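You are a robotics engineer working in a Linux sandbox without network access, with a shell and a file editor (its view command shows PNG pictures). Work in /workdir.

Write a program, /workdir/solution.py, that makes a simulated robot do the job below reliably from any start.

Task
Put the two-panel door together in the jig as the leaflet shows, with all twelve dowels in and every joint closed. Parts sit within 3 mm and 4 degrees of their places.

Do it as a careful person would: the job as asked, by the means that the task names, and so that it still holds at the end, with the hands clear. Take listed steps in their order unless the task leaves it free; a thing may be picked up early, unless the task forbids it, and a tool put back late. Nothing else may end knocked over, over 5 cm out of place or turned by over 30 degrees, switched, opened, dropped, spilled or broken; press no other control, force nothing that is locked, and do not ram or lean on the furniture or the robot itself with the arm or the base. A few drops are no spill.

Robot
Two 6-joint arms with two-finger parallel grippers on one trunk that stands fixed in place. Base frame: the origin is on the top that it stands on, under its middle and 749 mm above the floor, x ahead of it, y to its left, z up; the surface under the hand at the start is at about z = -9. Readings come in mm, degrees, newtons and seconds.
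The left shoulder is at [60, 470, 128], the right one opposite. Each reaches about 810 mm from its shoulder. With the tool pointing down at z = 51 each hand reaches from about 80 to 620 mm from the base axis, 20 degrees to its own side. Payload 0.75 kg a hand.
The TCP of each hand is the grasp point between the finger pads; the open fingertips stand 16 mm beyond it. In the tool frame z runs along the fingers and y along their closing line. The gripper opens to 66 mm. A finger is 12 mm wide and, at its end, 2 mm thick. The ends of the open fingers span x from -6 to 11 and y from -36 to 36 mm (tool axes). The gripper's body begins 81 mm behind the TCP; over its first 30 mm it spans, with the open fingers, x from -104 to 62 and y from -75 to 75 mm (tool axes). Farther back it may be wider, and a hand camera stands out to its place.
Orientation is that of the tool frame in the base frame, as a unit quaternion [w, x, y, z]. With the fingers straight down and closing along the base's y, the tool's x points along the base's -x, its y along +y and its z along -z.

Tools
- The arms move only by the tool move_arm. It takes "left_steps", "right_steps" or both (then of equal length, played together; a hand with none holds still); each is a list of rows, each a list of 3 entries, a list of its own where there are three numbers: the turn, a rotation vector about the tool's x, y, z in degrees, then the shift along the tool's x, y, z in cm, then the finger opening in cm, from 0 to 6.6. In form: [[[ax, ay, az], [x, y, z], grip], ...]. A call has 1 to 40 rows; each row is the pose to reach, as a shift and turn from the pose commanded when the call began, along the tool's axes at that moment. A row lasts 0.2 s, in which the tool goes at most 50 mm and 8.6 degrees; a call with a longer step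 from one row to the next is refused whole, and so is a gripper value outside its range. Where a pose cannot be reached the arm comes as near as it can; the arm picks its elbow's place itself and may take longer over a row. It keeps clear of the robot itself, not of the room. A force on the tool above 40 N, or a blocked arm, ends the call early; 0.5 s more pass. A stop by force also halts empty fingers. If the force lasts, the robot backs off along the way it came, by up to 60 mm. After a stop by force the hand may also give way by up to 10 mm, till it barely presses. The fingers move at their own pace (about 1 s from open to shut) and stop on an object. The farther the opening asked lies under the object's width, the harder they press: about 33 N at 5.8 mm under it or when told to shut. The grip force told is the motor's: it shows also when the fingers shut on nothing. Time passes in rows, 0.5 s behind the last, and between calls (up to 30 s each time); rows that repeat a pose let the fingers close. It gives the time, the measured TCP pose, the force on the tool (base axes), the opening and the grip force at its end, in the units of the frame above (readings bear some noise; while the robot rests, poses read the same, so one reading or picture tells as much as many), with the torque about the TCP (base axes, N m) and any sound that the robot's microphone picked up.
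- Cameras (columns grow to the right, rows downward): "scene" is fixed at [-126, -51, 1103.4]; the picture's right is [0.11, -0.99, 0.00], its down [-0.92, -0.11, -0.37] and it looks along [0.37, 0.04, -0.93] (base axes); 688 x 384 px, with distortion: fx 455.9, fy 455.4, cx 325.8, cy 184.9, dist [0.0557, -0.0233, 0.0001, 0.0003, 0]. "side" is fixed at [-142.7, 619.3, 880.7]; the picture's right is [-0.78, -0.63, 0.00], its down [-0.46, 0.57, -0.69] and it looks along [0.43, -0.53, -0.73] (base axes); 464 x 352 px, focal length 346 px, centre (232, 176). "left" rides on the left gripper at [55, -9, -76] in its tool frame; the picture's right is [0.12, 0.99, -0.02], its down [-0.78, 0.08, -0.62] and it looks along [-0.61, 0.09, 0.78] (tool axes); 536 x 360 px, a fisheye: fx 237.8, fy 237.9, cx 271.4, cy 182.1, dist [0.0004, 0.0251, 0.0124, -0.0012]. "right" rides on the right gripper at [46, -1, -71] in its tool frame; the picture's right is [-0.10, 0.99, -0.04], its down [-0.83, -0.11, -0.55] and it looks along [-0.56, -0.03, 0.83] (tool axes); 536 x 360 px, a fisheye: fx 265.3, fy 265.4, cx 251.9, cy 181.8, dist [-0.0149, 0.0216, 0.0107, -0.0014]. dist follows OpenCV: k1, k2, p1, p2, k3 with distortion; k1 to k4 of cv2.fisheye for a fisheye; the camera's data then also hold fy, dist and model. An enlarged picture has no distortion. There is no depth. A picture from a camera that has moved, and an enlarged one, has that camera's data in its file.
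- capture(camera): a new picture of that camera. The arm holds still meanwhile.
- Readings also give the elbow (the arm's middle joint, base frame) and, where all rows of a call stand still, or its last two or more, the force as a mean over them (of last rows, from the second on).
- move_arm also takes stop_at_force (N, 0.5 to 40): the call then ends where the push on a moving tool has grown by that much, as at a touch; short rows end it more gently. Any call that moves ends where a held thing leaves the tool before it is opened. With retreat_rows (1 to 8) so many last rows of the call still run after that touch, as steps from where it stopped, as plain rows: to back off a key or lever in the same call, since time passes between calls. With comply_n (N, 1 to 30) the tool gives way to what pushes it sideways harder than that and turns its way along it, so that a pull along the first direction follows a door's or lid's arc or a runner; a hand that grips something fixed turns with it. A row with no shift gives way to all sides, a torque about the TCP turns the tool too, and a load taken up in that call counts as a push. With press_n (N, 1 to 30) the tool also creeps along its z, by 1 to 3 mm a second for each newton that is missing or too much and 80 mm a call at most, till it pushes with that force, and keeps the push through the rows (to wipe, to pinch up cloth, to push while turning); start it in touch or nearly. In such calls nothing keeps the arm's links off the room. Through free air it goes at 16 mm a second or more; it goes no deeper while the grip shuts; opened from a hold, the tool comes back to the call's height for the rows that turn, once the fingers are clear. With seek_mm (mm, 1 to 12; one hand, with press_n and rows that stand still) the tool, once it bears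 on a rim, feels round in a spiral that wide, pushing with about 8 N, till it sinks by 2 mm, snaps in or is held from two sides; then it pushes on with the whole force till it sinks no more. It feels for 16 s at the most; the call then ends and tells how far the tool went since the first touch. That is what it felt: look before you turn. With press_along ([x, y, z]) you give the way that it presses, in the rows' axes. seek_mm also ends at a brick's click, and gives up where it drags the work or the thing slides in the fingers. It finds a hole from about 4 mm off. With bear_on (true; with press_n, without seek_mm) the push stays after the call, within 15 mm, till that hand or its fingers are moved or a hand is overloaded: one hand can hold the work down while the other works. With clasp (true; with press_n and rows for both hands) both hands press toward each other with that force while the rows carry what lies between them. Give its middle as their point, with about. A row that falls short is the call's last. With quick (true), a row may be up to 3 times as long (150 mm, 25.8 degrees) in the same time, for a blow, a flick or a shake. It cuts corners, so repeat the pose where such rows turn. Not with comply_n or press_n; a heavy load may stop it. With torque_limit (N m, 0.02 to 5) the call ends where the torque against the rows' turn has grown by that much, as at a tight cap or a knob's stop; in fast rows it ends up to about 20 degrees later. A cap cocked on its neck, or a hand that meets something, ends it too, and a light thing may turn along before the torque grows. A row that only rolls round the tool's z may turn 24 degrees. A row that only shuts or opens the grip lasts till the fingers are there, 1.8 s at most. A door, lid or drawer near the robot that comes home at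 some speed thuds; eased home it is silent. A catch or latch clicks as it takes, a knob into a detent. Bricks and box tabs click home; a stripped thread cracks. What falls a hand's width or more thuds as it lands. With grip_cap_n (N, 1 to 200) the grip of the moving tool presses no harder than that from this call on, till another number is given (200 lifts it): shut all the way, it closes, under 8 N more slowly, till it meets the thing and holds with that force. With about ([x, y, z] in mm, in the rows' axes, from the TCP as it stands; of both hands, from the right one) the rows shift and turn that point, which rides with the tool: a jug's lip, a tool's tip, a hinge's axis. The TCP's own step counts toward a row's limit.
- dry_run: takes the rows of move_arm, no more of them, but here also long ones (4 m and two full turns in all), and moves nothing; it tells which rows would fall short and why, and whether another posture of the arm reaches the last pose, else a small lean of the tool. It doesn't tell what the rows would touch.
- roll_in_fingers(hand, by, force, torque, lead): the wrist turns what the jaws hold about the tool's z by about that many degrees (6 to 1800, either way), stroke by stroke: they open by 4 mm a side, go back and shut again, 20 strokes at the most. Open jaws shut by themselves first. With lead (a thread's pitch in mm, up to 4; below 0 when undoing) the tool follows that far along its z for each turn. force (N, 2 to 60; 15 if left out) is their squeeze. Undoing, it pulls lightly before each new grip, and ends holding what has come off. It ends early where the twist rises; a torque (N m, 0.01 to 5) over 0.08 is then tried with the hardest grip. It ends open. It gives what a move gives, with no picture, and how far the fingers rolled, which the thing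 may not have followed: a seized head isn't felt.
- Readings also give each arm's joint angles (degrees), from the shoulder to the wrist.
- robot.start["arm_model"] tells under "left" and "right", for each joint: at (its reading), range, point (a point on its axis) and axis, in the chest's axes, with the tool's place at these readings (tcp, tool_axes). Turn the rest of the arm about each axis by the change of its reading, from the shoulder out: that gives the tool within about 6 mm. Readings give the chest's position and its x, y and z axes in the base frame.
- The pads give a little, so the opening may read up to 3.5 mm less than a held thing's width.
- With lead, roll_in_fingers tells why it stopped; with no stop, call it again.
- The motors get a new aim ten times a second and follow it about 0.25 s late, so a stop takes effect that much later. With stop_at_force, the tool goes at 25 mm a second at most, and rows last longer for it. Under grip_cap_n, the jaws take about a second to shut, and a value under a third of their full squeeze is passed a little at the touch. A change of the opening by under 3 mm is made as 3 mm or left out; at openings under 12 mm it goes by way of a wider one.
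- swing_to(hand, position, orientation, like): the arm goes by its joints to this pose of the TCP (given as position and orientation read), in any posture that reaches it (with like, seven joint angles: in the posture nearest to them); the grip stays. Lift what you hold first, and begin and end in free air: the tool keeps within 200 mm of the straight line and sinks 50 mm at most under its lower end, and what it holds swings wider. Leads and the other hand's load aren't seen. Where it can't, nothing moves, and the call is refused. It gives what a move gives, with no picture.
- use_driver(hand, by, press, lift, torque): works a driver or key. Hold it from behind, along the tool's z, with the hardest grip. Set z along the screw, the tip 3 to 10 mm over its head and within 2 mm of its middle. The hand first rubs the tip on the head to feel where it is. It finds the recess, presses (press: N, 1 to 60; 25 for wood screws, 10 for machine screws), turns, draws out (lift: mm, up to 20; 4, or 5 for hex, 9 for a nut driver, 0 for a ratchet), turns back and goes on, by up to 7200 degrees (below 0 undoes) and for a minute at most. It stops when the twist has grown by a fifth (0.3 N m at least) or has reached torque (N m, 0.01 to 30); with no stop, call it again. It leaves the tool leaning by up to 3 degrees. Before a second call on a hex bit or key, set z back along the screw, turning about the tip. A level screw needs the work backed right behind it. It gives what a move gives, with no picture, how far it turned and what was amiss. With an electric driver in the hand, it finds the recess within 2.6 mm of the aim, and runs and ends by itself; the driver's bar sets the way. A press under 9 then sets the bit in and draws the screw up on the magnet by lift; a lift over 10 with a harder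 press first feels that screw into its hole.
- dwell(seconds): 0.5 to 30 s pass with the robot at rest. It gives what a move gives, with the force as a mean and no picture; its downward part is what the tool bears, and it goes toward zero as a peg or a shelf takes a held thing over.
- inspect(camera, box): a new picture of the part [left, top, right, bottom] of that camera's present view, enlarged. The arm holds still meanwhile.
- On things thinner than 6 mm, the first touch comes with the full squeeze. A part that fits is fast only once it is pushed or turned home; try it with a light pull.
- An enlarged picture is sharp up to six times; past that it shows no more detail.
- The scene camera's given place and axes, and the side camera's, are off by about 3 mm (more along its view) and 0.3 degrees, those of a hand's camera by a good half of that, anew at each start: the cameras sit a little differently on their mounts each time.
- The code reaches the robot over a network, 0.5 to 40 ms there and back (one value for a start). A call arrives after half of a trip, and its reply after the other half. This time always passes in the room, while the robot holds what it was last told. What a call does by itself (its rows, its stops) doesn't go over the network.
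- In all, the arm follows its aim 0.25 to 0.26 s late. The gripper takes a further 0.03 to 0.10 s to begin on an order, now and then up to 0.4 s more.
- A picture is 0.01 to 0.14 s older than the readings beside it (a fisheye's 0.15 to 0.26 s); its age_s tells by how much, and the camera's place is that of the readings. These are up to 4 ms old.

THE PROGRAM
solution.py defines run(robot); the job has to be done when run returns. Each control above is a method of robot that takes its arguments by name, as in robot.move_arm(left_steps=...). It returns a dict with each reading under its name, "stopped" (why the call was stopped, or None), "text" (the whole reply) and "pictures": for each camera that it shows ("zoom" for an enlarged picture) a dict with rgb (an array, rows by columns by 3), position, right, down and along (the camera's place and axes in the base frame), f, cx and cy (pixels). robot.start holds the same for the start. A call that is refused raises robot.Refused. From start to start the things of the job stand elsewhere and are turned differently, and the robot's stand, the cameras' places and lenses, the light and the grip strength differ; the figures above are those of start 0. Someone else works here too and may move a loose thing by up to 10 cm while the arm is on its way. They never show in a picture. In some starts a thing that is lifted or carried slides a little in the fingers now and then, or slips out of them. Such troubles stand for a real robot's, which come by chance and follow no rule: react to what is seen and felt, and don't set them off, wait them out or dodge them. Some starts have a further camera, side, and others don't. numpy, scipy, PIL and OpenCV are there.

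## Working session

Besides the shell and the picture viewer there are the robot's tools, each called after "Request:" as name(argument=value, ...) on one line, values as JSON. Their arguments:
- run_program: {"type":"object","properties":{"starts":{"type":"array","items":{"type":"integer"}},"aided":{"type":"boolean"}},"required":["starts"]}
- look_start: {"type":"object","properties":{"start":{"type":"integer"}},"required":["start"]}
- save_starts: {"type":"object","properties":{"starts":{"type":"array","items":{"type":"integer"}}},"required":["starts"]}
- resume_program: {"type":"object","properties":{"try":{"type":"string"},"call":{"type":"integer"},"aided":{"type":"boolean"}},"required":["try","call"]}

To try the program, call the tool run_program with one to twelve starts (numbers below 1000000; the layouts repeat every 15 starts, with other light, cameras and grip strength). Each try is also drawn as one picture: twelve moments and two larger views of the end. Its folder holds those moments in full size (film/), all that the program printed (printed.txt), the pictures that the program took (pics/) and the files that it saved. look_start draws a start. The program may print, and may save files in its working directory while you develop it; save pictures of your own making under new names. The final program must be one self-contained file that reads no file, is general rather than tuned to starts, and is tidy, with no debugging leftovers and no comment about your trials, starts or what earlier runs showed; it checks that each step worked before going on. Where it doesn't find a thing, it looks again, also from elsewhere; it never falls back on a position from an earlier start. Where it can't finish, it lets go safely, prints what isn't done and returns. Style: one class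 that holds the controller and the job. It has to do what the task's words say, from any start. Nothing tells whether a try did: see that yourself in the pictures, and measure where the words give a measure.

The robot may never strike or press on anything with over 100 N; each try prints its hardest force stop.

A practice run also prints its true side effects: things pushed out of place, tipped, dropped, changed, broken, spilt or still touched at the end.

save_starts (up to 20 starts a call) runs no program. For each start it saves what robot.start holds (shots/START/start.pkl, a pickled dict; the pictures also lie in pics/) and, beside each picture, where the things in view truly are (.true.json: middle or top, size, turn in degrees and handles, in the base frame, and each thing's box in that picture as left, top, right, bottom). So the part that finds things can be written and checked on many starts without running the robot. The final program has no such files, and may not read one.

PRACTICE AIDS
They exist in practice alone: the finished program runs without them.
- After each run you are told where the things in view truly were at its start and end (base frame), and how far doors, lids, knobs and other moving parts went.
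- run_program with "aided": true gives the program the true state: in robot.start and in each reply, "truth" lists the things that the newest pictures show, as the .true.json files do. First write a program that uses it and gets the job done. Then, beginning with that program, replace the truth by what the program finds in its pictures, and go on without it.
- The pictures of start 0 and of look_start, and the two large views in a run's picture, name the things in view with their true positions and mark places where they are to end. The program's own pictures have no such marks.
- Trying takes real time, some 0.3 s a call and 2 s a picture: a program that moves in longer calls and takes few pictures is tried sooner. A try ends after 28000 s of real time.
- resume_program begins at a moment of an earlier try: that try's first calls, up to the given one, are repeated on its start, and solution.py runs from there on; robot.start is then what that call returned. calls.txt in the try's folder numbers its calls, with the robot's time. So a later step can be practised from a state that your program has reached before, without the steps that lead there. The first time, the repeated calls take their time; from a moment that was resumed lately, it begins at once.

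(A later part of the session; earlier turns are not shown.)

```bash
cd /workdir && wc src/*.py && ls runs | tail -30
```

```text
   122    358   2914 src/a_geom.py
   164   1062   7595 src/b_shapes.py
   256   1523  12735 src/c_vision.py
   132   1021   7992 src/d_survey.py
   234   1472  11673 src/e_arm.py
    69    581   3901 src/e_grasps.py
   479   2844  25396 src/f_job.py
   146   1206   9581 src/g_plan.py
   483   3377  27590 src/h_work.py
   168   1003   9105 src/i_build.py
  2253  14447 118482 total
041_start100
041_start101
041_start102
041_start103
041_start104
041_start105
041_start108
041_start109
041_start111
041_start112
041_start113
041_start114
042_start115
042_start116
042_start117
042_start118
042_start119
042_start121
042_start122
042_start125
042_start129
043_start119
044_start130
044_start131
044_start132
044_start133
044_start135
044_start136
044_start137
044_start138
```

```bash
cd /workdir && cat src/i_build.py
```

```text
    # ------------------------------------------------------------ finding missing parts

    def bird_view(self, points):
        """An overview whose small errors a fit may take up like those of a hand's picture."""
        return changed(self.overview(points), chain=[node(self.scene.T), node(np.eye(4))])

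    def roll_call(self):
        """Counts as missing those large parts that the scene camera no longer shows where they were."""
        for part in self.parts:
            if WEIGHTS.get(part.kind) and not part.missing:
                view = self.bird_view(self.corners([part], 30))
                fit([view], [(view.chain[0], spread(1.2, 0.01))], (3, 2), [part])
                self.note("roll", view, part)
                if agreement([view], part, 8) < 0.5:
                    self.mislay(part)

    def lookouts(self, spot, radius):
        """Pictures of the table, outward from a spot; a hand looks where the scene camera can't."""
        unseen = np.array(list(itertools.product(range(-20, 641, 20), range(-560, 561, 20), [self.table + 32])))
        unseen = unseen[distances(unseen, self.obstacles(self.left, skip=self.missing(), alone=True)).min(axis=0) > 8]
        unseen = unseen[np.argsort(np.linalg.norm((unseen - spot)[:, :2], axis=1))]
        for arm in self.arms:
            self.park(arm)
        above = view = self.bird_view(self.around(unseen[0], [radius, radius, 0]))
        while len(unseen):
            yield view
            unseen = unseen[~seen(view, unseen) & (np.linalg.norm(unseen - unseen[0], axis=1) > 30)]
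            for middle in unseen[:1]:
                close = unseen[np.linalg.norm(unseen - middle, axis=1) < radius]
                hidden = blocked(self.scene.T[:3, 3], close, above.things + above.screens).mean() > 0.5
                views = self.glances(close, [], self.jig.T[:3, 0], 1) if hidden else []
                view = views[0] if views else self.bird_view(self.around(close.mean(axis=0), [radius, radius, 0]))

    def glances(self, points, before, lengthwise, count):
        """Up to so many pictures of points from above, with whichever hands can take them."""
        near, views = self.left if points.mean(axis=0)[1] > 0 else self.right, []
        for arm in (near, self.other(near), near):
            if len(views) < count:
                views += self.watch(arm, points, [view for view in before + views if view.arm], lengthwise, 40)
        return views

    def palest(self, views, part, frames):
        leaflet = (self.leaflet[0], [node(self.leaflet[1])])
        for view in views:
            view.pale = paleness(view, self.area(-50, 650, -570, 570), self.staged(view).things + view.screens + [leaflet])
        return palest_box(views, HALVES[part.kind] * self.scale, frames, self.table, self.rng)

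    def leads(self, part):
        """Poses at which a missing part may be: where it was or came from, then where pictures show its like."""
        last, half = part.T, HALVES[part.kind] * self.scale
        places = [self.door.T @ seat.T for seat in self.steps if seat.kind == part.kind and not seat.part] + [part.home]
        for place in places:
            if np.hypot(*(last - place)[:2, 3]) < max(half.max() / 3, 8) and -5 < (last - place)[2, 3] < 2 * half.max() + 30:
                yield place
        for view in itertools.islice(self.lookouts(last[:3, 3], 120 + half.max()), 12):
            twists = self.rng.uniform(-1, 1, (600000, 6)) * [340, 560, 0, 0, 0, np.pi / 2] + np.r_[310, 0, self.table + half[1], 0, 0, 0]
            twists = twists[in_frame(view, *project(view, twists[:, :3]))][:40000]
            contrast, frame = self.palest([view], part, poses_of(twists) @ pose(rx(np.pi / 2)))
            self.note("lead", view, part, contrast, frame)
            if contrast > 0.15:
                yield frame

    def seek(self, part):
        """Finds a missing part, on the table or in a seat. A lead has to bear two rounds of close looks."""
        half, last = HALVES[part.kind] * self.scale, part.T
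        doubt = np.r_[np.full(3, 8 + half.max() / 8), 0.3 + 2 * (half == half.max())]
        for lead in self.leads(part):
            views, part.T = [], lead
            for final in (False, True):
                points = self.corners([part], 25)
                views += [self.bird_view(points)] + self.glances(points, views, part.T[:3, half.argmax()], 2)
                twists = self.rng.normal(size=(10000, 6)) * self.rng.uniform(size=(10000, 6)) * doubt
                cover, frame = self.palest(views, part, part.T @ poses_of(twists))
                part.missing = False
                found = self.settle(views, part, spread(3, 4), twist_grid(spread(2, 0), 1, 1), (), [frame, frame @ HALF_TURNS[2]])
                if found and final:
                    return self.restock(views, part)
                part.T, part.missing = part.T if found else frame, True
                if not found and cover < 0.15:
                    break
            part.T = last
        raise RuntimeError(f"the {part.kind} cannot be found")

    def restock(self, views, part):
        """Tells which way round a part that was found lies, and whether it stands in a seat."""
        if part.kind in ("stile", "rail"):
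            self.face_groove(views, part)
        if part.kind == "dowel":
            part.T = part.T @ pose(rz(np.arctan2(part.T[2, 1], part.T[2, 0])))
        frame, part.passes, part.strayed = part.T, 0, True
        for seat, twin in itertools.product(self.steps, SYMMETRIES[part.kind]):
            if seat.kind == part.kind and not seat.part and self.is_started(changed(part, T=frame @ twin), seat):
                part.T = frame @ twin
                return self.install(part, seat)

    def missing(self):
        return [part for part in self.parts if part.missing]

    # ------------------------------------------------------------ setbacks, and the job as a whole

    def back_off(self, arm):
        """Takes an arm out of a tight spot, back or up as gives more room."""
        boxes, load, start = self.obstacles(arm), self.load_of(arm), arm.tool.T

        def room(way):
            path = [joints_for(arm, shift(*way * share) @ start, 7 * DEG) for share in (0.25, 0.5, 1)]
            return sum(-99 if q is None else clearance(arm, q, arm.gap, boxes, load) for q in path)

        if clearance(arm, arm.q, arm.gap, boxes, load) < 12:
            self.glide(arm, shift(*max([30 * EZ, -STANDOFF * start[:3, 2], 0 * EZ], key=room)) @ start, 5)

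    def put_back(self, part):
        """Sets a held part down where it came from."""
        place = Rec(kind=part.kind, T=inv(self.door.T) @ part.home, depth=STANDOFF - HOVER)
        plan = self.plan(part, place)
        while plan and plan.take and part.passes < 6:
            self.hand_over(part, plan.take, plan.frame)
            plan = self.plan(part, place)
        arm = part.holder
        cost, twin = self.set_down(arm, self.grasp_of(part), place, self.obstacles(arm, alone=True))
        if cost == np.inf:
            raise RuntimeError(f"the {part.kind} cannot be put back")
        goal = part.home @ twin @ inv(part.T)
        self.travel(arm, self.joints(arm, shift(z=STANDOFF) @ goal))
        self.approach(arm, shift(z=28) @ goal, 5)
        self.drive(arm, goal, 3)
        self.let_go(arm)

    def free_hands(self, seat):
        """After a setback, opens the hands that hold nothing or a part that is in its seat, and backs them off."""
        for arm in sorted(self.arms, key=lambda arm: bool(arm.held)):
            if not arm.held:
                self.set_grip(arm, arm.grip or opened(arm.gap))
            elif arm.held.seat or (arm.held.kind == seat.kind and self.is_started(arm.held, seat)):
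                self.let_go(arm, seat)
            self.back_off(arm)

    def stand_clear(self):
        for part in [arm.held for arm in self.arms if arm.held]:
            self.put_back(part)
        for arm in self.arms:
            self.park(arm)

    def regroup(self, seat):
        self.free_hands(seat)
        if self.missing():
            self.stand_clear()
            self.roll_call()
        for part in sorted(self.missing(), key=lambda part: part.T[2, 3] + 500 * (part.kind == "dowel")):
            self.seek(part)

    def assemble(self):
        """Fills the seats in the leaflet's order; goes back to one whose part has come out."""
        upset = None
        while not all(seat.done for seat in self.steps):
            seat = upset or next(seat for seat in self.steps if not seat.done)
            seat.moves += 1
            self.note("move", seat)
            if seat.moves > 30 or self.setbacks > 10:
                raise RuntimeError(f"the {seat.kind} does not get home")
            try:
                self.regroup(seat) if upset else self.advance(seat)
                upset, self.setbacks = None, 0 if seat.done else self.setbacks
            except (RuntimeError, self.robot.Refused) as trouble:
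                print(f"Setback: {trouble}.")
                self.note("setback")
                upset, self.setbacks = seat, self.setbacks + 1
```

```bash
cd /workdir && cat src/a_geom.py src/b_shapes.py
```

```text
"""Dry-fits the two-panel door in its jig: stile, six dowels, three rails, two panels, six dowels, stile.

Lengths are in mm and angles in radians. A pose is a 4 x 4 matrix; a twist is (shift, rotation vector).
"""
import functools
import itertools
from types import SimpleNamespace as Rec

import cv2
import numpy as np
from scipy.linalg import block_diag
from scipy.ndimage import minimum_filter1d
from scipy.spatial import ConvexHull
from scipy.spatial.transform import Rotation

DEG = np.pi / 180
EX, EY, EZ = np.eye(3)
DOWN = np.diag([-1.0, 1.0, -1.0])


# ---------------------------------------------------------------- poses

def turn(vector):
    return cv2.Rodrigues(np.asarray(vector, float))[0]


def rx(angle):
    return turn(EX * angle)


def ry(angle):
    return turn(EY * angle)


def rz(angle):
    return turn(EZ * angle)


def pose(rotation=None, position=(0, 0, 0)):
    out = np.eye(4)
    if rotation is not None:
        out[:3, :3] = rotation
    out[:3, 3] = position
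    return out


def shift(x=0.0, y=0.0, z=0.0):
    return pose(None, (x, y, z))


def inv(frame):
    return pose(frame[:3, :3].T, -frame[:3, :3].T @ frame[:3, 3])


def apply(frame, points):
    return np.asarray(points, float) @ frame[:3, :3].T + frame[:3, 3]


def twisted(frame, twist):
    return frame @ pose(turn(twist[3:]), twist[:3])


def poses_of(twists):
    out = np.tile(np.eye(4), (len(twists), 1, 1))
    out[:, :3, :3], out[:, :3, 3] = Rotation.from_rotvec(twists[:, 3:]).as_matrix(), twists[:, :3]
    return out


def twist_between(start, end):
    step = inv(start) @ end
    return np.r_[step[:3, 3], Rotation.from_matrix(step[:3, :3]).as_rotvec()]


def offset_between(start, end):
    """The shift and turn from one pose to another in base axes."""
    return np.r_[end[:3, 3] - start[:3, 3], start[:3, :3] @ twist_between(start, end)[3:]]


def unit(vector):
    return vector / np.maximum(np.linalg.norm(vector, axis=-1, keepdims=True), 1e-9)


def cross_matrix(v):
    return np.array([[0, -v[2], v[1]], [v[2], 0, -v[0]], [-v[1], v[0], 0.0]])


def carried(frame):
    """Turns a twist of this frame into the same motion as a twist of its parent."""
    axes = frame[:3, :3]
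    return np.block([[axes, cross_matrix(frame[:3, 3]) @ axes], [np.zeros((3, 3)), axes]])


def levelled(frame):
    return pose(rz(np.arctan2(frame[1, 0], frame[0, 0])), frame[:3, 3])


def spread(mm, degrees):
    """Standard deviations of a twist."""
    return np.r_[np.ones(3) * mm, np.ones(3) * np.asarray(degrees) * DEG]


def changed(record, **fields):
    return Rec(**{**vars(record), **fields})


def node(frame):
    """A pose that pictures may correct."""
    return Rec(T=np.array(frame, float))


def restore(nodes, frames):
    for link, frame in zip(nodes, frames):
        link.T = frame


def chained(chain):
    out = np.eye(4)
    for link in chain:
        out = out @ link.T
    return out


# ---------------------------------------------------------------- shapes

# Nominal half sizes of the parts as they stand in the door: x along the jig, y through the door, z up.
STILE = np.array([200, 6, 21.0])
RAIL = np.array([21, 6, 90.0])
PANEL = np.array([72.5, 2.5, 94])
DOWEL = np.array([3, 3, 17.5])
HALVES = dict(stile=STILE, rail=RAIL, twin=RAIL, panel=PANEL, dowel=DOWEL)
WEIGHTS = dict(stile=1.1, rail=0.5, twin=0.5, panel=0.75, dowel=0.0)
HOLES = (10, 169, 189)
BORE, GROOVE, GROOVE_DEPTH = 3.1, 2.75, 5.0
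RAIL_HOLE = 21.0
JIG_FLOOR, JIG_TOP = 8.0, 30.0


def solid(corners):
    corners = np.asarray(corners, float)
    middle = (corners.min(axis=0) + corners.max(axis=0)) / 2
    planes = np.unique(ConvexHull(corners).equations.round(5), axis=0)
    half = corners.max(axis=0) - middle
    return Rec(corners=corners, planes=planes, middle=middle, half=half, radius=np.linalg.norm(half))


def block(low, high):
    return solid(list(itertools.product(*zip(low, high))))


def line(start, end, face, other=None):
    """Points along an edge, each with the edge's direction and the normals of the faces that meet there."""
    start, end = np.array(start, float), np.array(end, float)
    length = np.linalg.norm(end - start)
    count = max(int(length / 2), 2)
    out = np.zeros((count, 4, 3))
    out[:, 0] = start + (end - start) * ((np.arange(count) + 0.75) / (count + 0.5))[:, None]
    out[:, 1:] = (end - start) / length, face, face if other is None else other
    return out


def block_edges(low, high):
    bounds, out = np.array([low, high], float), []
    for axis in range(3):
        a, b = (axis + 1) % 3, (axis + 2) % 3
        for i, j in itertools.product((0, 1), repeat=2):
            ends = bounds.copy()
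            ends[:, a], ends[:, b] = bounds[i, a], bounds[j, b]
            out.append(line(*ends, np.eye(3)[a] * (2 * i - 1), np.eye(3)[b] * (2 * j - 1)))
    return out


def hull_edges(body):
    """The edges of a convex solid."""
    on = np.abs(body.corners @ body.planes[:, :3].T + body.planes[:, 3]) < 0.01
    out = []
    for i, j in itertools.combinations(range(len(on)), 2):
        shared = np.flatnonzero(on[i] & on[j])
        if len(shared) == 2:
            out.append(line(body.corners[i], body.corners[j], *body.planes[shared, :3]))
    return out


def ring(centre, radius, up=1):
    """A hole's rim in a face across z, as four arcs."""
    angles = (np.arange(24) - 2.5) * np.pi / 12
    out = np.zeros((24, 4, 3))
    out[:, 0] = np.c_[np.cos(angles), np.sin(angles), 0 * angles] * radius + centre
    out[:, 1] = np.c_[-np.sin(angles), np.cos(angles), 0 * angles]
    out[:, 2:] = EZ * up
    return list(out.reshape(4, 6, 4, 3))


def rod_outline(rod, eye):
    """The silhouette of a dowel that stands along z: its two sides and its chamfered ends."""
    sight = eye - rod.middle
    toward = unit(sight * [1, 1, 0])
    side = np.cross(EZ, toward)
    heights = np.linspace(-1, 1, 21)[:, None] * (rod.half - rod.taper - 0.5) * EZ
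    points = [rod.middle + heights + sign * side * rod.radius for sign in (-1, 1)]
    ways = [np.tile(EZ, (21, 1))] * 2
    angles = np.linspace(-0.9, 0.9, 7)[:, None]
    for end in (-1, 1):
        slope = (sight[2] * end - rod.half) / max(np.linalg.norm(sight[:2]), 1e-6)
        outward = -toward * np.sign(slope)
        tip_shows = abs(slope) * (rod.radius - rod.tip) < rod.taper
        radius, height = (rod.tip, rod.half) if tip_shows else (rod.radius, rod.half - rod.taper)
        points.append(rod.middle + end * height * EZ + radius * (np.cos(angles) * outward + np.sin(angles) * side))
        ways.append(np.cos(angles) * side - np.sin(angles) * outward)
    return np.concatenate(points), np.concatenate(ways), np.repeat(np.arange(4), [21, 21, 7, 7])


def make_shape(solids, edges=(), rods=(), blunt=False):
    edges = list(edges)
    return Rec(solids=solids, half=solids[0].half, rods=list(rods), blunt=blunt,
               edges=np.concatenate(edges) if edges else np.zeros((0, 4, 3)),
               lines=np.repeat(np.arange(len(edges)), [len(edge) for edge in edges]).astype(np.int64))


def plain_shape(half, marks=(), foot=False, rods=()):
    """A box about its middle or, with foot, standing on its origin."""
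    low, high = -np.array(half, float), np.array(half, float)
    if foot:
        low[2], high[2] = 0, 2 * high[2]
    return make_shape([block(low, high)], block_edges(low, high) + list(marks), rods)


def stile_shape(k):
    half, marks = STILE * k, []
    for side in (-1, 1):
        marks += [arc for x in HOLES for arc in ring((side * x * k, 0, half[2]), BORE * k)]
        corners = [(side * x * k, y * GROOVE * k, half[2]) for x, y in ((16, -1), (163, -1), (163, 1), (16, 1))]
        marks += [line(corners[i - 1], corners[i], EZ) for i in range(4)]
    return plain_shape(half, marks)


def rail_shape(k, grooved):
    (x, _, z), lip, floor = RAIL * k, GROOVE * k, (RAIL[0] - GROOVE_DEPTH) * k
    edges = block_edges(-RAIL * k, RAIL * k)
    for side in grooved:
        edges = [edge[(edge[:, 0, 0] * side < floor) | (np.abs(edge[:, 0, 1]) > lip)] for edge in edges]
        edges += [line((side * x, y, -z), (side * x, y, z), side * EX) for y in (-lip, lip)]
        for end in (-1, 1):
            notch = [(side * a, b, end * z) for a, b in ((x, -lip), (floor, -lip), (floor, lip), (x, lip))]
            edges += [line(notch[i], notch[i + 1], end * EZ) for i in range(3)]
    for side, end in itertools.product((-1, 1), repeat=2):
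        edges += ring((side * HOLES[0] * k, 0, end * z), BORE * k, end)
    return make_shape([block(-RAIL * k, RAIL * k)], edges)


def panel_shape(k):
    """A board with chamfered edges, of which only the silhouette is sharp."""
    signs = np.array(list(itertools.product((-1, 1), repeat=3)))
    hull = solid(np.r_[signs * (PANEL - [2, 0, 2]), signs * (PANEL - [0, 1.1, 0])] * k)
    shape = make_shape([hull], hull_edges(hull), blunt=True)
    hull.corners = signs * PANEL * k
    return shape


def jig_shape(k):
    """A base with two chamfered cheeks and a stop at each end."""
    solids = [block(np.array([-224.5, -34.5, 0]) * k, np.array([224.5, 34.5, JIG_FLOOR]) * k)]
    for a in (-1, 1):
        section = [(0, JIG_FLOOR), (20, JIG_FLOOR), (20, JIG_TOP), (2, JIG_TOP), (0, JIG_TOP - 5)]
        solids.append(solid(k * np.array([(a * (200.75 + 1.05 * d), y, z) for y in (-26, 26) for d, z in section])))
        for b in (-1, 1):
            solids.append(solid(k * np.array([(a * x, b * (6.2 + d), z) for x in (118, 198) for d, z in section])))
    return make_shape(solids, [edge for body in solids for edge in hull_edges(body)])


def dowel_seats(k):
    return [np.array([30 * (2.5 - i), 17 * row, 22.5]) * k for row in (1, -1) for i in range(6)]


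def kit_shapes(k):
    """The shapes of a kit that is k times the nominal size. Planks and slats are stiles and rails seen from afar."""
    def rod(middle):
        return Rec(middle=middle, half=DOWEL[2] * k, radius=DOWEL[0] * k, tip=1.8 * k, taper=2.0 * k)

    tray = np.array([91.8, 32, 9]) * k
    return dict(jig=jig_shape(k), plank=plain_shape(STILE * k), stile=stile_shape(k), slat=plain_shape(RAIL * k),
                rail=rail_shape(k, [1]), twin=rail_shape(k, [-1, 1]), panel=panel_shape(k),
                dowel=make_shape([block(-DOWEL * k * [0.7, 0.7, 0.9], DOWEL * k * [0.7, 0.7, 0.9])], [], [rod(np.zeros(3))]),
                stock=plain_shape(tray, foot=True, rods=[rod(seat) for seat in dowel_seats(k)]),
                tray=plain_shape(tray, foot=True), rack=plain_shape(np.array([85, 50, 14]) * k, foot=True))
```

```bash
cd /workdir && cat src/c_vision.py src/d_survey.py
```

```text
# ---------------------------------------------------------------- fitting outlines to pictures

def camera_pose(picture):
    axes = np.c_[picture["right"], picture["down"], picture["along"]]
    return pose(Rotation.from_matrix(axes).as_matrix(), picture["position"])


def make_view(picture, chain, things, screens=()):
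    """A picture with its camera's chain of poses, the (shape, chain) pairs in it and what else hides them."""
    image = cv2.GaussianBlur(np.asarray(picture["rgb"], np.float32), (0, 0), 0.7)
    image *= 110.0 / max(np.percentile(image[::6, ::6].mean(axis=2), 70), 25.0)
    grain = np.median(np.linalg.norm(image[::4, 2::4] - image[::4, :-2:4], axis=2))
    return Rec(image=image, f=picture["f"], centre=np.array([picture["cx"], picture["cy"]]) - 0.5, chain=list(chain),
               things=list(things), screens=list(screens), floor=max(2.0, 0.6 * grain), nearness=None)


def project(view, points):
    local = apply(inv(chained(view.chain)), points)
    depth = np.maximum(local[..., 2:], 1e-3)
    return local[..., :2] / depth * view.f + view.centre, local[..., 2]


def colours(view, pixels):
    flat = np.asarray(pixels, np.float32).reshape(len(pixels), -1, 2)
    got = cv2.remap(view.image, flat[..., 0], flat[..., 1], cv2.INTER_LINEAR, borderMode=cv2.BORDER_REPLICATE)
    return got.reshape(np.shape(pixels)[:-1] + (3,))


def in_frame(view, pixels, depth, border=4):
    size = np.array(view.image.shape[1::-1])
    return (depth > 15) & (pixels > border).all(axis=-1) & (pixels < size - 1 - border).all(axis=-1)


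def blocked(eye, points, bodies):
    """Which points a convex solid of the (shape, chain) pairs hides from the eye."""
    out = np.zeros(len(points), bool)
    if not len(points):
        return out
    for shape, chain in bodies:
        back = inv(chained(chain))
        start = apply(back, eye)
        rays = apply(back, points) - start
        lengths = np.linalg.norm(rays, axis=1)
        for solid in shape.solids:
            along = np.clip(rays @ (solid.middle - start) / lengths ** 2, 0, 1)
            close = np.linalg.norm(start + rays * along[:, None] - solid.middle, axis=1) < solid.radius
            which = np.flatnonzero(close & ~out)
            if not len(which):
                continue
            rate = rays[which] @ solid.planes[:, :3].T
            rate[np.abs(rate) < 1e-9] = 1e-9
            at = -(solid.planes[:, :3] @ start + solid.planes[:, 3] + 0.15) / rate
            enter = np.where(rate < 0, at, 0).max(axis=1).clip(0)
            leave = np.where(rate > 0, at, 1).min(axis=1).clip(max=1)
            out[which] = leave > enter
    return out


def seen(view, points):
    pixels, depth = project(view, points)
    return in_frame(view, pixels, depth) & ~blocked(chained(view.chain)[:3, 3], points, view.things + view.screens)


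def outline(view, shape, chain, pitch):
    """Points of a shape's edges that show in a view, with their directions, in the shape's frame."""
    frame = chained(chain)
    eye = chained(view.chain)[:3, 3]
    local_eye = apply(inv(frame), eye)
    sight = unit(local_eye - shape.edges[:, 0])
    fronts = np.einsum("nj,nkj->nk", sight, shape.edges[:, 2:])
    facing = fronts.prod(axis=1) < 0 if shape.blunt else fronts.max(axis=1) > 0.1
    points, ways, lines = [shape.edges[facing, 0]], [shape.edges[facing, 1]], [shape.lines[facing]]
    for number, rod in enumerate(shape.rods):
        rod_points, rod_ways, rod_lines = rod_outline(rod, local_eye)
        points.append(rod_points)
        ways.append(rod_ways)
        lines.append(rod_lines + 1000 + 20 * number)
    points, ways, lines = np.concatenate(points), np.concatenate(ways), np.concatenate(lines)
    pixels, depth = project(view, apply(frame, points))
    keep = np.flatnonzero(in_frame(view, pixels, depth))
    cells = (pixels[keep] // pitch).astype(np.int64)
    keep = keep[np.unique((lines[keep] * 1000 + cells[:, 0]) * 1000 + cells[:, 1], return_index=True)[1]]
    keep = keep[~blocked(eye, apply(frame, points[keep]), view.things + view.screens)]
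    return Rec(view=view, shape=shape, chain=chain, points=points[keep], ways=ways[keep], lines=lines[keep])


def locate(trace):
    frame = chained(trace.chain)
    trace.world = apply(frame, trace.points)
    trace.pixels, trace.depth = project(trace.view, trace.world)


def pixel_jacobian(trace, nodes):
    """How a trace's pixels move with a twist of each node: points x 2 x (6 a node)."""
    view = trace.view
    axes = chained(view.chain)[:3, :3]
    flat = (trace.pixels - view.centre) / view.f
    by_world = (axes.T[None, :2] - flat[:, :, None] * axes.T[None, 2:]) * (view.f / trace.depth)[:, None, None]
    out = np.zeros((len(flat), 2, 6 * len(nodes)))
    for sign, chain in ((1, trace.chain), (-1, view.chain)):
        frame = np.eye(4)
        for link in chain:
            frame = frame @ link.T
            for k, free in enumerate(nodes):
                if free is link:
                    by_shift = sign * by_world @ frame[:3, :3]
                    out[:, :, 6 * k:6 * k + 3] += by_shift
                    out[:, :, 6 * k + 3:6 * k + 6] += np.cross(apply(inv(frame), trace.world)[:, None], by_shift)
    return out


def traces_of(views, nodes, pitch, only=None):
    traces = []
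    for view in views:
        for shape, chain in view.things:
            moves = any(sum(link is free for link in chain + view.chain) == 1 for free in nodes) or not nodes
            if not moves or (only is not None and not any(chain[-1] is link for link in only)):
                continue
            trace = outline(view, shape, chain, pitch)
            if len(trace.points):
                locate(trace)
                ahead = project(view, apply(chained(chain), trace.points + 0.2 * trace.ways))[0]
                trace.along = unit(ahead - trace.pixels)
                trace.normal = trace.along[:, ::-1] * [1, -1]
                traces.append(trace)
    return traces


def find_edges(trace, reach):
    """Looks across each outline point for up to four steps in colour."""
    steps = np.arange(-int(reach) - 2, int(reach) + 3)
    spots = (trace.pixels[:, None, None] + trace.normal[:, None, None] * steps[None, :, None, None]
             + trace.along[:, None, None] * np.array([-1.3, 0, 1.3])[None, None, :, None])
    profile = colours(trace.view, spots).mean(axis=2)
    slope = np.linalg.norm(profile[:, 2:] - profile[:, :-2], axis=2) / 2
    before, here, after = slope[:, :-2], slope[:, 1:-1], slope[:, 2:]
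    peaks = np.where((here > before) & (here >= after) & (here > trace.view.floor), here, 0)
    offsets = steps[2:-2] + 0.5 * (before - after) / np.minimum(before - 2 * here + after, -1e-6)
    best = np.argsort(-peaks, axis=1)[:, :4]
    strength = np.take_along_axis(peaks, best, axis=1)
    trace.trust = strength ** 2 / (strength ** 2 + (3 * trace.view.floor) ** 2)
    offsets = np.where(strength > 0, np.take_along_axis(offsets, best, axis=1), 0)
    trace.found = (trace.pixels * trace.normal).sum(axis=1)[:, None] + offsets


def match_edges(trace, width):
    """Gives each outline point its likeliest edge, the distance to it and a weight."""
    gaps = trace.found - (trace.pixels * trace.normal).sum(axis=1)[:, None]
    weights = trace.trust / (1 + (gaps / width) ** 2) ** 2
    pick = weights.argmax(axis=1)[:, None]
    trace.gap = np.take_along_axis(gaps, pick, axis=1)[:, 0]
    trace.weight = np.take_along_axis(weights, pick, axis=1)[:, 0]


def fit(views, free, reaches=(8, 4, 2), only=None, shared=None):
    """Moves nodes till the outlines lie on the pictures' edges.

    free lists (node, spread[, expected pose]). Each column of shared is a further source of error that twists all
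    nodes together; its size is given back as "sources".
    """
    nodes = [entry[0] for entry in free]
    means = [entry[2] if len(entry) > 2 else entry[0].T.copy() for entry in free]
    size = 6 * len(nodes)
    shared = np.zeros((size, 0)) if shared is None else shared
    own = block_diag(*[np.diag(entry[1]) if np.ndim(entry[1]) == 1 else entry[1] for entry in free])
    prior = np.linalg.inv(own @ own.T + shared @ shared.T + 1e-10 * np.eye(size))

    def strayed():
        return np.concatenate([twist_between(mean, link.T) for link, mean in zip(nodes, means)])

    traces, info = [], prior
    for reach in reaches:
        traces = traces_of(views, nodes, 8, only)
        for trace in traces:
            find_edges(trace, reach)
            trace.rows = np.einsum("ni,nij->nj", trace.normal, pixel_jacobian(trace, nodes))
            counts = np.unique(trace.lines, return_inverse=True, return_counts=True)
            trace.share = 1 / (0.35 ** 2 + 0.2 ** 2 * counts[2][counts[1]])
        for width in np.maximum(np.array([0.8, 0.6, 0.45, 0.35]) * reach, 1.0):
            info, pull = prior.copy(), -prior @ strayed()
            for trace in traces:
                locate(trace)
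                match_edges(trace, width)
                weighted = trace.rows.T * (trace.weight * trace.share / max(width / 1.5, 1) ** 2)
                info += weighted @ trace.rows
                pull += weighted @ trace.gap
            for link, step in zip(nodes, np.linalg.solve(info, pull).reshape(-1, 6)):
                link.T = twisted(link.T, step)
    for trace in traces:
        locate(trace)
        match_edges(trace, 1.5)
    return Rec(traces=traces, doubt=np.linalg.inv(info), sources=shared.T @ prior @ strayed())


def support(traces, link=None):
    """The share of outline points that lie on an edge, and their number."""
    hits = [(np.abs(t.gap) < 1.3) & (t.weight > 0.05) for t in traces if link is None or t.chain[-1] is link]
    hits = np.concatenate(hits) if hits else np.zeros(0)
    return hits.sum() / max(len(hits), 1), int(hits.sum())


def agreement(views, link=None, credit=0.0):
    """The share of an outline, or of all, that lies within a third of a millimetre of an edge; short lines count more.

    With credit, a thing of which little shows is given the benefit of the doubt.
    """
    hits, total = credit, credit + 0.5
    for trace in traces_of(views, [], 8, link and [link]):
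        find_edges(trace, 5)
        match_edges(trace, 2.5)
        _, line_of, counts = np.unique(trace.lines, return_inverse=True, return_counts=True)
        weights = counts[line_of] ** -0.5
        hits += weights @ ((np.abs(trace.gap) < np.maximum(1.4, trace.view.f / trace.depth / 3)) & (trace.weight > 0.02))
        total += weights.sum()
    return hits / total


def edge_nearness(view):
    """For eight directions, each pixel's distance to the next edge that runs that way."""
    if view.nearness is None:
        smooth = cv2.GaussianBlur(view.image, (0, 0), 0.8)
        gx, gy = (cv2.Sobel(smooth, cv2.CV_32F, a, 1 - a) / 8 for a in (1, 0))
        xx, yy, xy = (gx * gx).sum(axis=2), (gy * gy).sum(axis=2), (gx * gy).sum(axis=2)
        angle = 0.5 * np.arctan2(2 * xy, xx - yy)
        size = np.sqrt(xx + yy) * 16
        edges = cv2.Canny((size * np.cos(angle)).astype(np.int16), (size * np.sin(angle)).astype(np.int16),
                          24 * view.floor, 56 * view.floor, L2gradient=True) > 0
        view.nearness = np.stack([
            cv2.distanceTransform(np.uint8(~(edges & (np.abs(np.sin(angle - k * np.pi / 8)) < 0.36))), cv2.DIST_L2, 3)
            for k in range(8)]).clip(0, 200).astype(np.float16)
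    return view.nearness


def search(views, link, twists, width, only=None):
    """Tries many twists of one node and keeps the one whose outlines lie nearest to edges."""
    scores = np.zeros(len(twists))
    twists = np.asarray(twists, np.float32)
    for trace in traces_of(views, [link], 14, only):
        nearness = edge_nearness(trace.view)
        bins = np.round(np.arctan2(trace.normal[:, 1], trace.normal[:, 0]) / (np.pi / 8)).astype(int) % 8
        rates = pixel_jacobian(trace, [link]).astype(np.float32)
        for k, (pixel, rate) in enumerate(zip(trace.pixels.astype(np.float32), rates)):
            u, v = (pixel[:, None] + 0.5 + rate @ twists.T).astype(int)
            inside = (u >= 0) & (v >= 0) & (u < nearness.shape[2]) & (v < nearness.shape[1])
            scores += np.where(inside, 1 / (1 + (np.float32(nearness[bins[k], v * inside, u * inside]) / width) ** 2), 0.25)
    if scores.any():
        link.T = twisted(link.T, twists[scores.argmax()].astype(float))


def twist_grid(spans, mm, angle):
    """All twists within the spans in steps of mm and angle, the small ones first."""
    steps = np.r_[np.ones(3) * mm, np.ones(3) * angle]
    grid = np.array(list(itertools.product(*[np.arange(-count, count + 1) for count in np.round(spans / steps)])))
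    return grid[np.argsort((grid ** 2).sum(axis=1))] * steps


# ---------------------------------------------------------------- finding things on the table

def find_slabs(view, height, size, region, yaws, count, pale):
    """Rectangles that are warmer in colour than the table, as (score, x, y, yaw) of their long side.

    region is (x from, x to, y from, y to); pale weighs lightness in, for bare wood.
    """
    cell = 2.0
    middle = np.array([region[0] + region[1], region[2] + region[3]]) / 2
    half = int((np.hypot(region[1] - region[0], region[3] - region[2]) / 2 + size[0] / 2 + 20) / cell)
    grid = np.stack(np.meshgrid(*[np.arange(-half, half + 1) * cell] * 2), axis=-1) + middle
    pixels = project(view, np.dstack([grid, np.full(grid.shape[:2], height)]))[0]
    red, green, blue = np.log(colours(view, pixels) + 12).transpose(2, 0, 1)
    warmth = (red - blue) * (1 - pale / 2) + pale * green
    found = []
    for yaw in yaws:
        upright = cv2.getRotationMatrix2D((half, half), yaw / DEG, 1)
        turned = cv2.warpAffine(warmth, upright, warmth.shape, borderMode=cv2.BORDER_REPLICATE)
        for factor in (0.97, 1.0, 1.03):
            long, wide = (int(round(side * factor / 2 / cell)) for side in size)
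            strip, cap = cv2.blur(turned, (long | 1, 3)), cv2.blur(turned, (3, 2 * wide - 3))
            sides = [np.roll(strip, (-s * (wide - 2), e * (long // 2)), (0, 1))
                     - np.roll(strip, (-s * (wide + 2), e * (long // 2)), (0, 1)) for s in (-1, 1) for e in (-1, 1)]
            sides += [np.roll(cap, -s * (long - 3), 1) - np.roll(cap, -s * (long + 3), 1) for s in (-1, 1)]
            score = np.sqrt(np.clip(sides, 0, 1)).mean(axis=0) ** 2
            peaks = np.argwhere((score == cv2.dilate(score, np.ones((15, 15)))) & (score > 0.1))
            places = (peaks[:, ::-1] - half) * cell @ rz(yaw)[:2, :2].T + middle
            found += [(score[tuple(peak)], x, y, yaw) for peak, (x, y) in zip(peaks, places)
                      if region[0] <= x <= region[1] and region[2] <= y <= region[3]]
    kept = []
    for slab in sorted(found, reverse=True):
        apart = [np.abs(rz(-other[3])[:2, :2] @ (np.array(slab[1:3]) - other[1:3])) / size for other in kept]
        if len(kept) < count and all(gap.max() > 0.85 for gap in apart):
            kept.append(slab)
    return kept


def find_leaflet(view, height):
    """The middle of the white sheet's foot edge, the way in which it leans back, and its width; or None."""
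    grid = np.stack(np.meshgrid(np.arange(400, 800, 3.0), np.arange(-150, 650, 3.0)), axis=-1)
    pixels, depth = project(view, np.dstack([grid, np.full(grid.shape[:2], height)]))
    pale = colours(view, pixels).min(axis=2) * in_frame(view, pixels, depth, 0)
    mask = cv2.morphologyEx(np.uint8(pale > 0.8 * np.percentile(pale, 96)), cv2.MORPH_OPEN, np.ones((3, 3)))
    outlines = cv2.findContours(mask, cv2.RETR_EXTERNAL, cv2.CHAIN_APPROX_SIMPLE)[0]
    if not outlines:
        return None
    hull = cv2.approxPolyDP(cv2.convexHull(max(outlines, key=cv2.contourArea)), 2, True)[:, 0]
    corners = grid[hull[:, 1], hull[:, 0]]
    start, end = max(zip(corners, np.roll(corners, 1, axis=0)), key=lambda side: side[1][1] - side[0][1])
    return np.r_[(start + end) / 2, height], np.arctan2(start[0] - end[0], end[1] - start[1]), np.linalg.norm(end - start)


def footprint(view, corners):
    """The pixels that a convex solid covers."""
    mask = np.zeros(view.image.shape[:2], np.uint8)
    pixels, depth = project(view, np.linspace(corners[:, None], corners[None], 40).reshape(-1, 3))
    if depth.max() > 5:
        cv2.fillConvexPoly(mask, cv2.convexHull(pixels[depth > 5].astype(np.int32)), 1)
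    return mask > 0


def paleness(view, table, bodies):
    """For each pixel: below 0 on the bare table, about 0 on the known (shape, chain) pairs, up to 1 on bare wood."""
    red, green, blue = np.log(view.image + 12).transpose(2, 0, 1)
    pale, warm, on_table = green + (red - blue) / 2, red - blue, footprint(view, table)
    masks = [np.any([footprint(view, apply(chained(chain), body.corners + 2 * np.sign(body.corners - body.middle)))
                     for body in shape.solids], axis=0) for shape, chain in bodies]
    bare = on_table & ~np.any(masks, axis=0)
    if not bare.any():
        return np.zeros_like(pale)
    expected = np.full_like(pale, np.percentile(pale[bare], 40) + 0.3)
    on_bare = np.maximum((pale - expected) / 0.45, np.minimum(2 * (warm - np.percentile(warm[bare], 40)) - 0.8, 0.1))
    for mask in filter(np.any, masks):
        expected[mask] = np.maximum(expected[mask], np.percentile(pale[mask], 70) + 0.1)
    return np.where(bare, on_bare.clip(-0.6, 1), ((pale - expected) / 0.3).clip(0, 1) * on_table)


def palest_box(views, half, frames, floor, rng):
    """Breeds from these poses the one in which a box over the floor covers most of the views' paleness.

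    Gives how much it covers, as a share of its largest face, and that pose.
    """
    faces = np.searchsorted(np.cumsum(1 / half) / (1 / half).sum(), np.arange(240) / 240)
    points = 2 * (np.arange(240)[:, None] * [0.81917, 0.67104, 0.5497] % 1) - 1
    points = np.where(np.eye(3)[faces], np.sign(points), points) * half
    levers = np.r_[1, 1, 1, np.maximum(np.roll(half, 1), np.roll(half, 2))]

    def covered(batch):
        world, total = points @ batch[:, :3, :3].transpose(0, 2, 1) + batch[:, None, :3, 3], 0.0
        for view in views:
            facing = np.abs(np.einsum("nij,ni->nj", batch[:, :3, :3], unit(batch[:, :3, 3] - chained(view.chain)[:3, 3])))
            shades = cv2.remap(view.pale, np.float32(project(view, world)[0]), None, cv2.INTER_LINEAR)
            total += (shades * facing[:, faces]).mean(axis=1) * (half.min() / half).sum() / len(views)
        return total - np.maximum(floor - world[..., 2].min(axis=1), 0) / 20

    for step in np.geomspace(half.max() / 5, 0.5, 24):
        scores = np.concatenate([covered(batch) for batch in np.array_split(frames, len(frames) // 1100 + 1)])
        best = frames[np.argsort(-scores)[:40]]
        twists = rng.normal(size=(1000, 6)) * rng.uniform(size=(1000, 6)) ** 2 * 2 * step / levers
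        frames = np.r_[best, np.repeat(best, 25, axis=0) @ poses_of(twists)]
    return scores.max(), frames[0]


def resting_spread(frame, level, height, tilt, yaw):
    """A spread in a thing's own axes that tells level directions from the upright one."""
    up = frame[2, :3] ** 2
    return spread(level + (height - level) * up, tilt + (yaw - tilt) * up)


def groove_evidence(views, part, shape, side):
    """How strongly the middle of a long narrow face differs from its lips, and how well that face was seen."""
    long = int(shape.half.argmax())
    along, outward = np.eye(3)[long], np.eye(3)[2 - long] * side
    stations = np.r_[np.linspace(-0.75, -0.15, 15), np.linspace(0.15, 0.75, 15)]
    middles = (stations[:, None] * along + outward) * shape.half
    points = apply(part.T, middles[:, None] + np.linspace(-0.72, 0.72, 13)[:, None] * EY * shape.half)
    marks, weights = [0.0], [1e-6]
    for view in views:
        pixels = project(view, points)[0]
        widths = np.linalg.norm(pixels[:, -1] - pixels[:, 0], axis=1)
        ahead = unit(project(view, points[:, 0] + part.T[:3, long])[0] - pixels[:, 0])
        widths *= np.sqrt(np.clip(1 - (unit(pixels[:, -1] - pixels[:, 0]) * ahead).sum(axis=1) ** 2, 0, 1))
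        shown = seen(view, points[:, 0]) & seen(view, points[:, -1]) & (widths > 5)
        if shown.any():
            light = np.log(colours(view, pixels[shown]).mean(axis=2) + 5)
            rims = np.minimum(np.maximum.accumulate(light, axis=1), np.maximum.accumulate(light[:, ::-1], axis=1)[:, ::-1])
            ridges = np.maximum(np.minimum.accumulate(light, axis=1), np.minimum.accumulate(light[:, ::-1], axis=1)[:, ::-1])
            marks += list(np.maximum(rims - light, light - ridges).max(axis=1))
            weights += list(np.minimum(widths[shown], 14) - 5)
    return np.average(marks, weights=weights), sum(weights)
```

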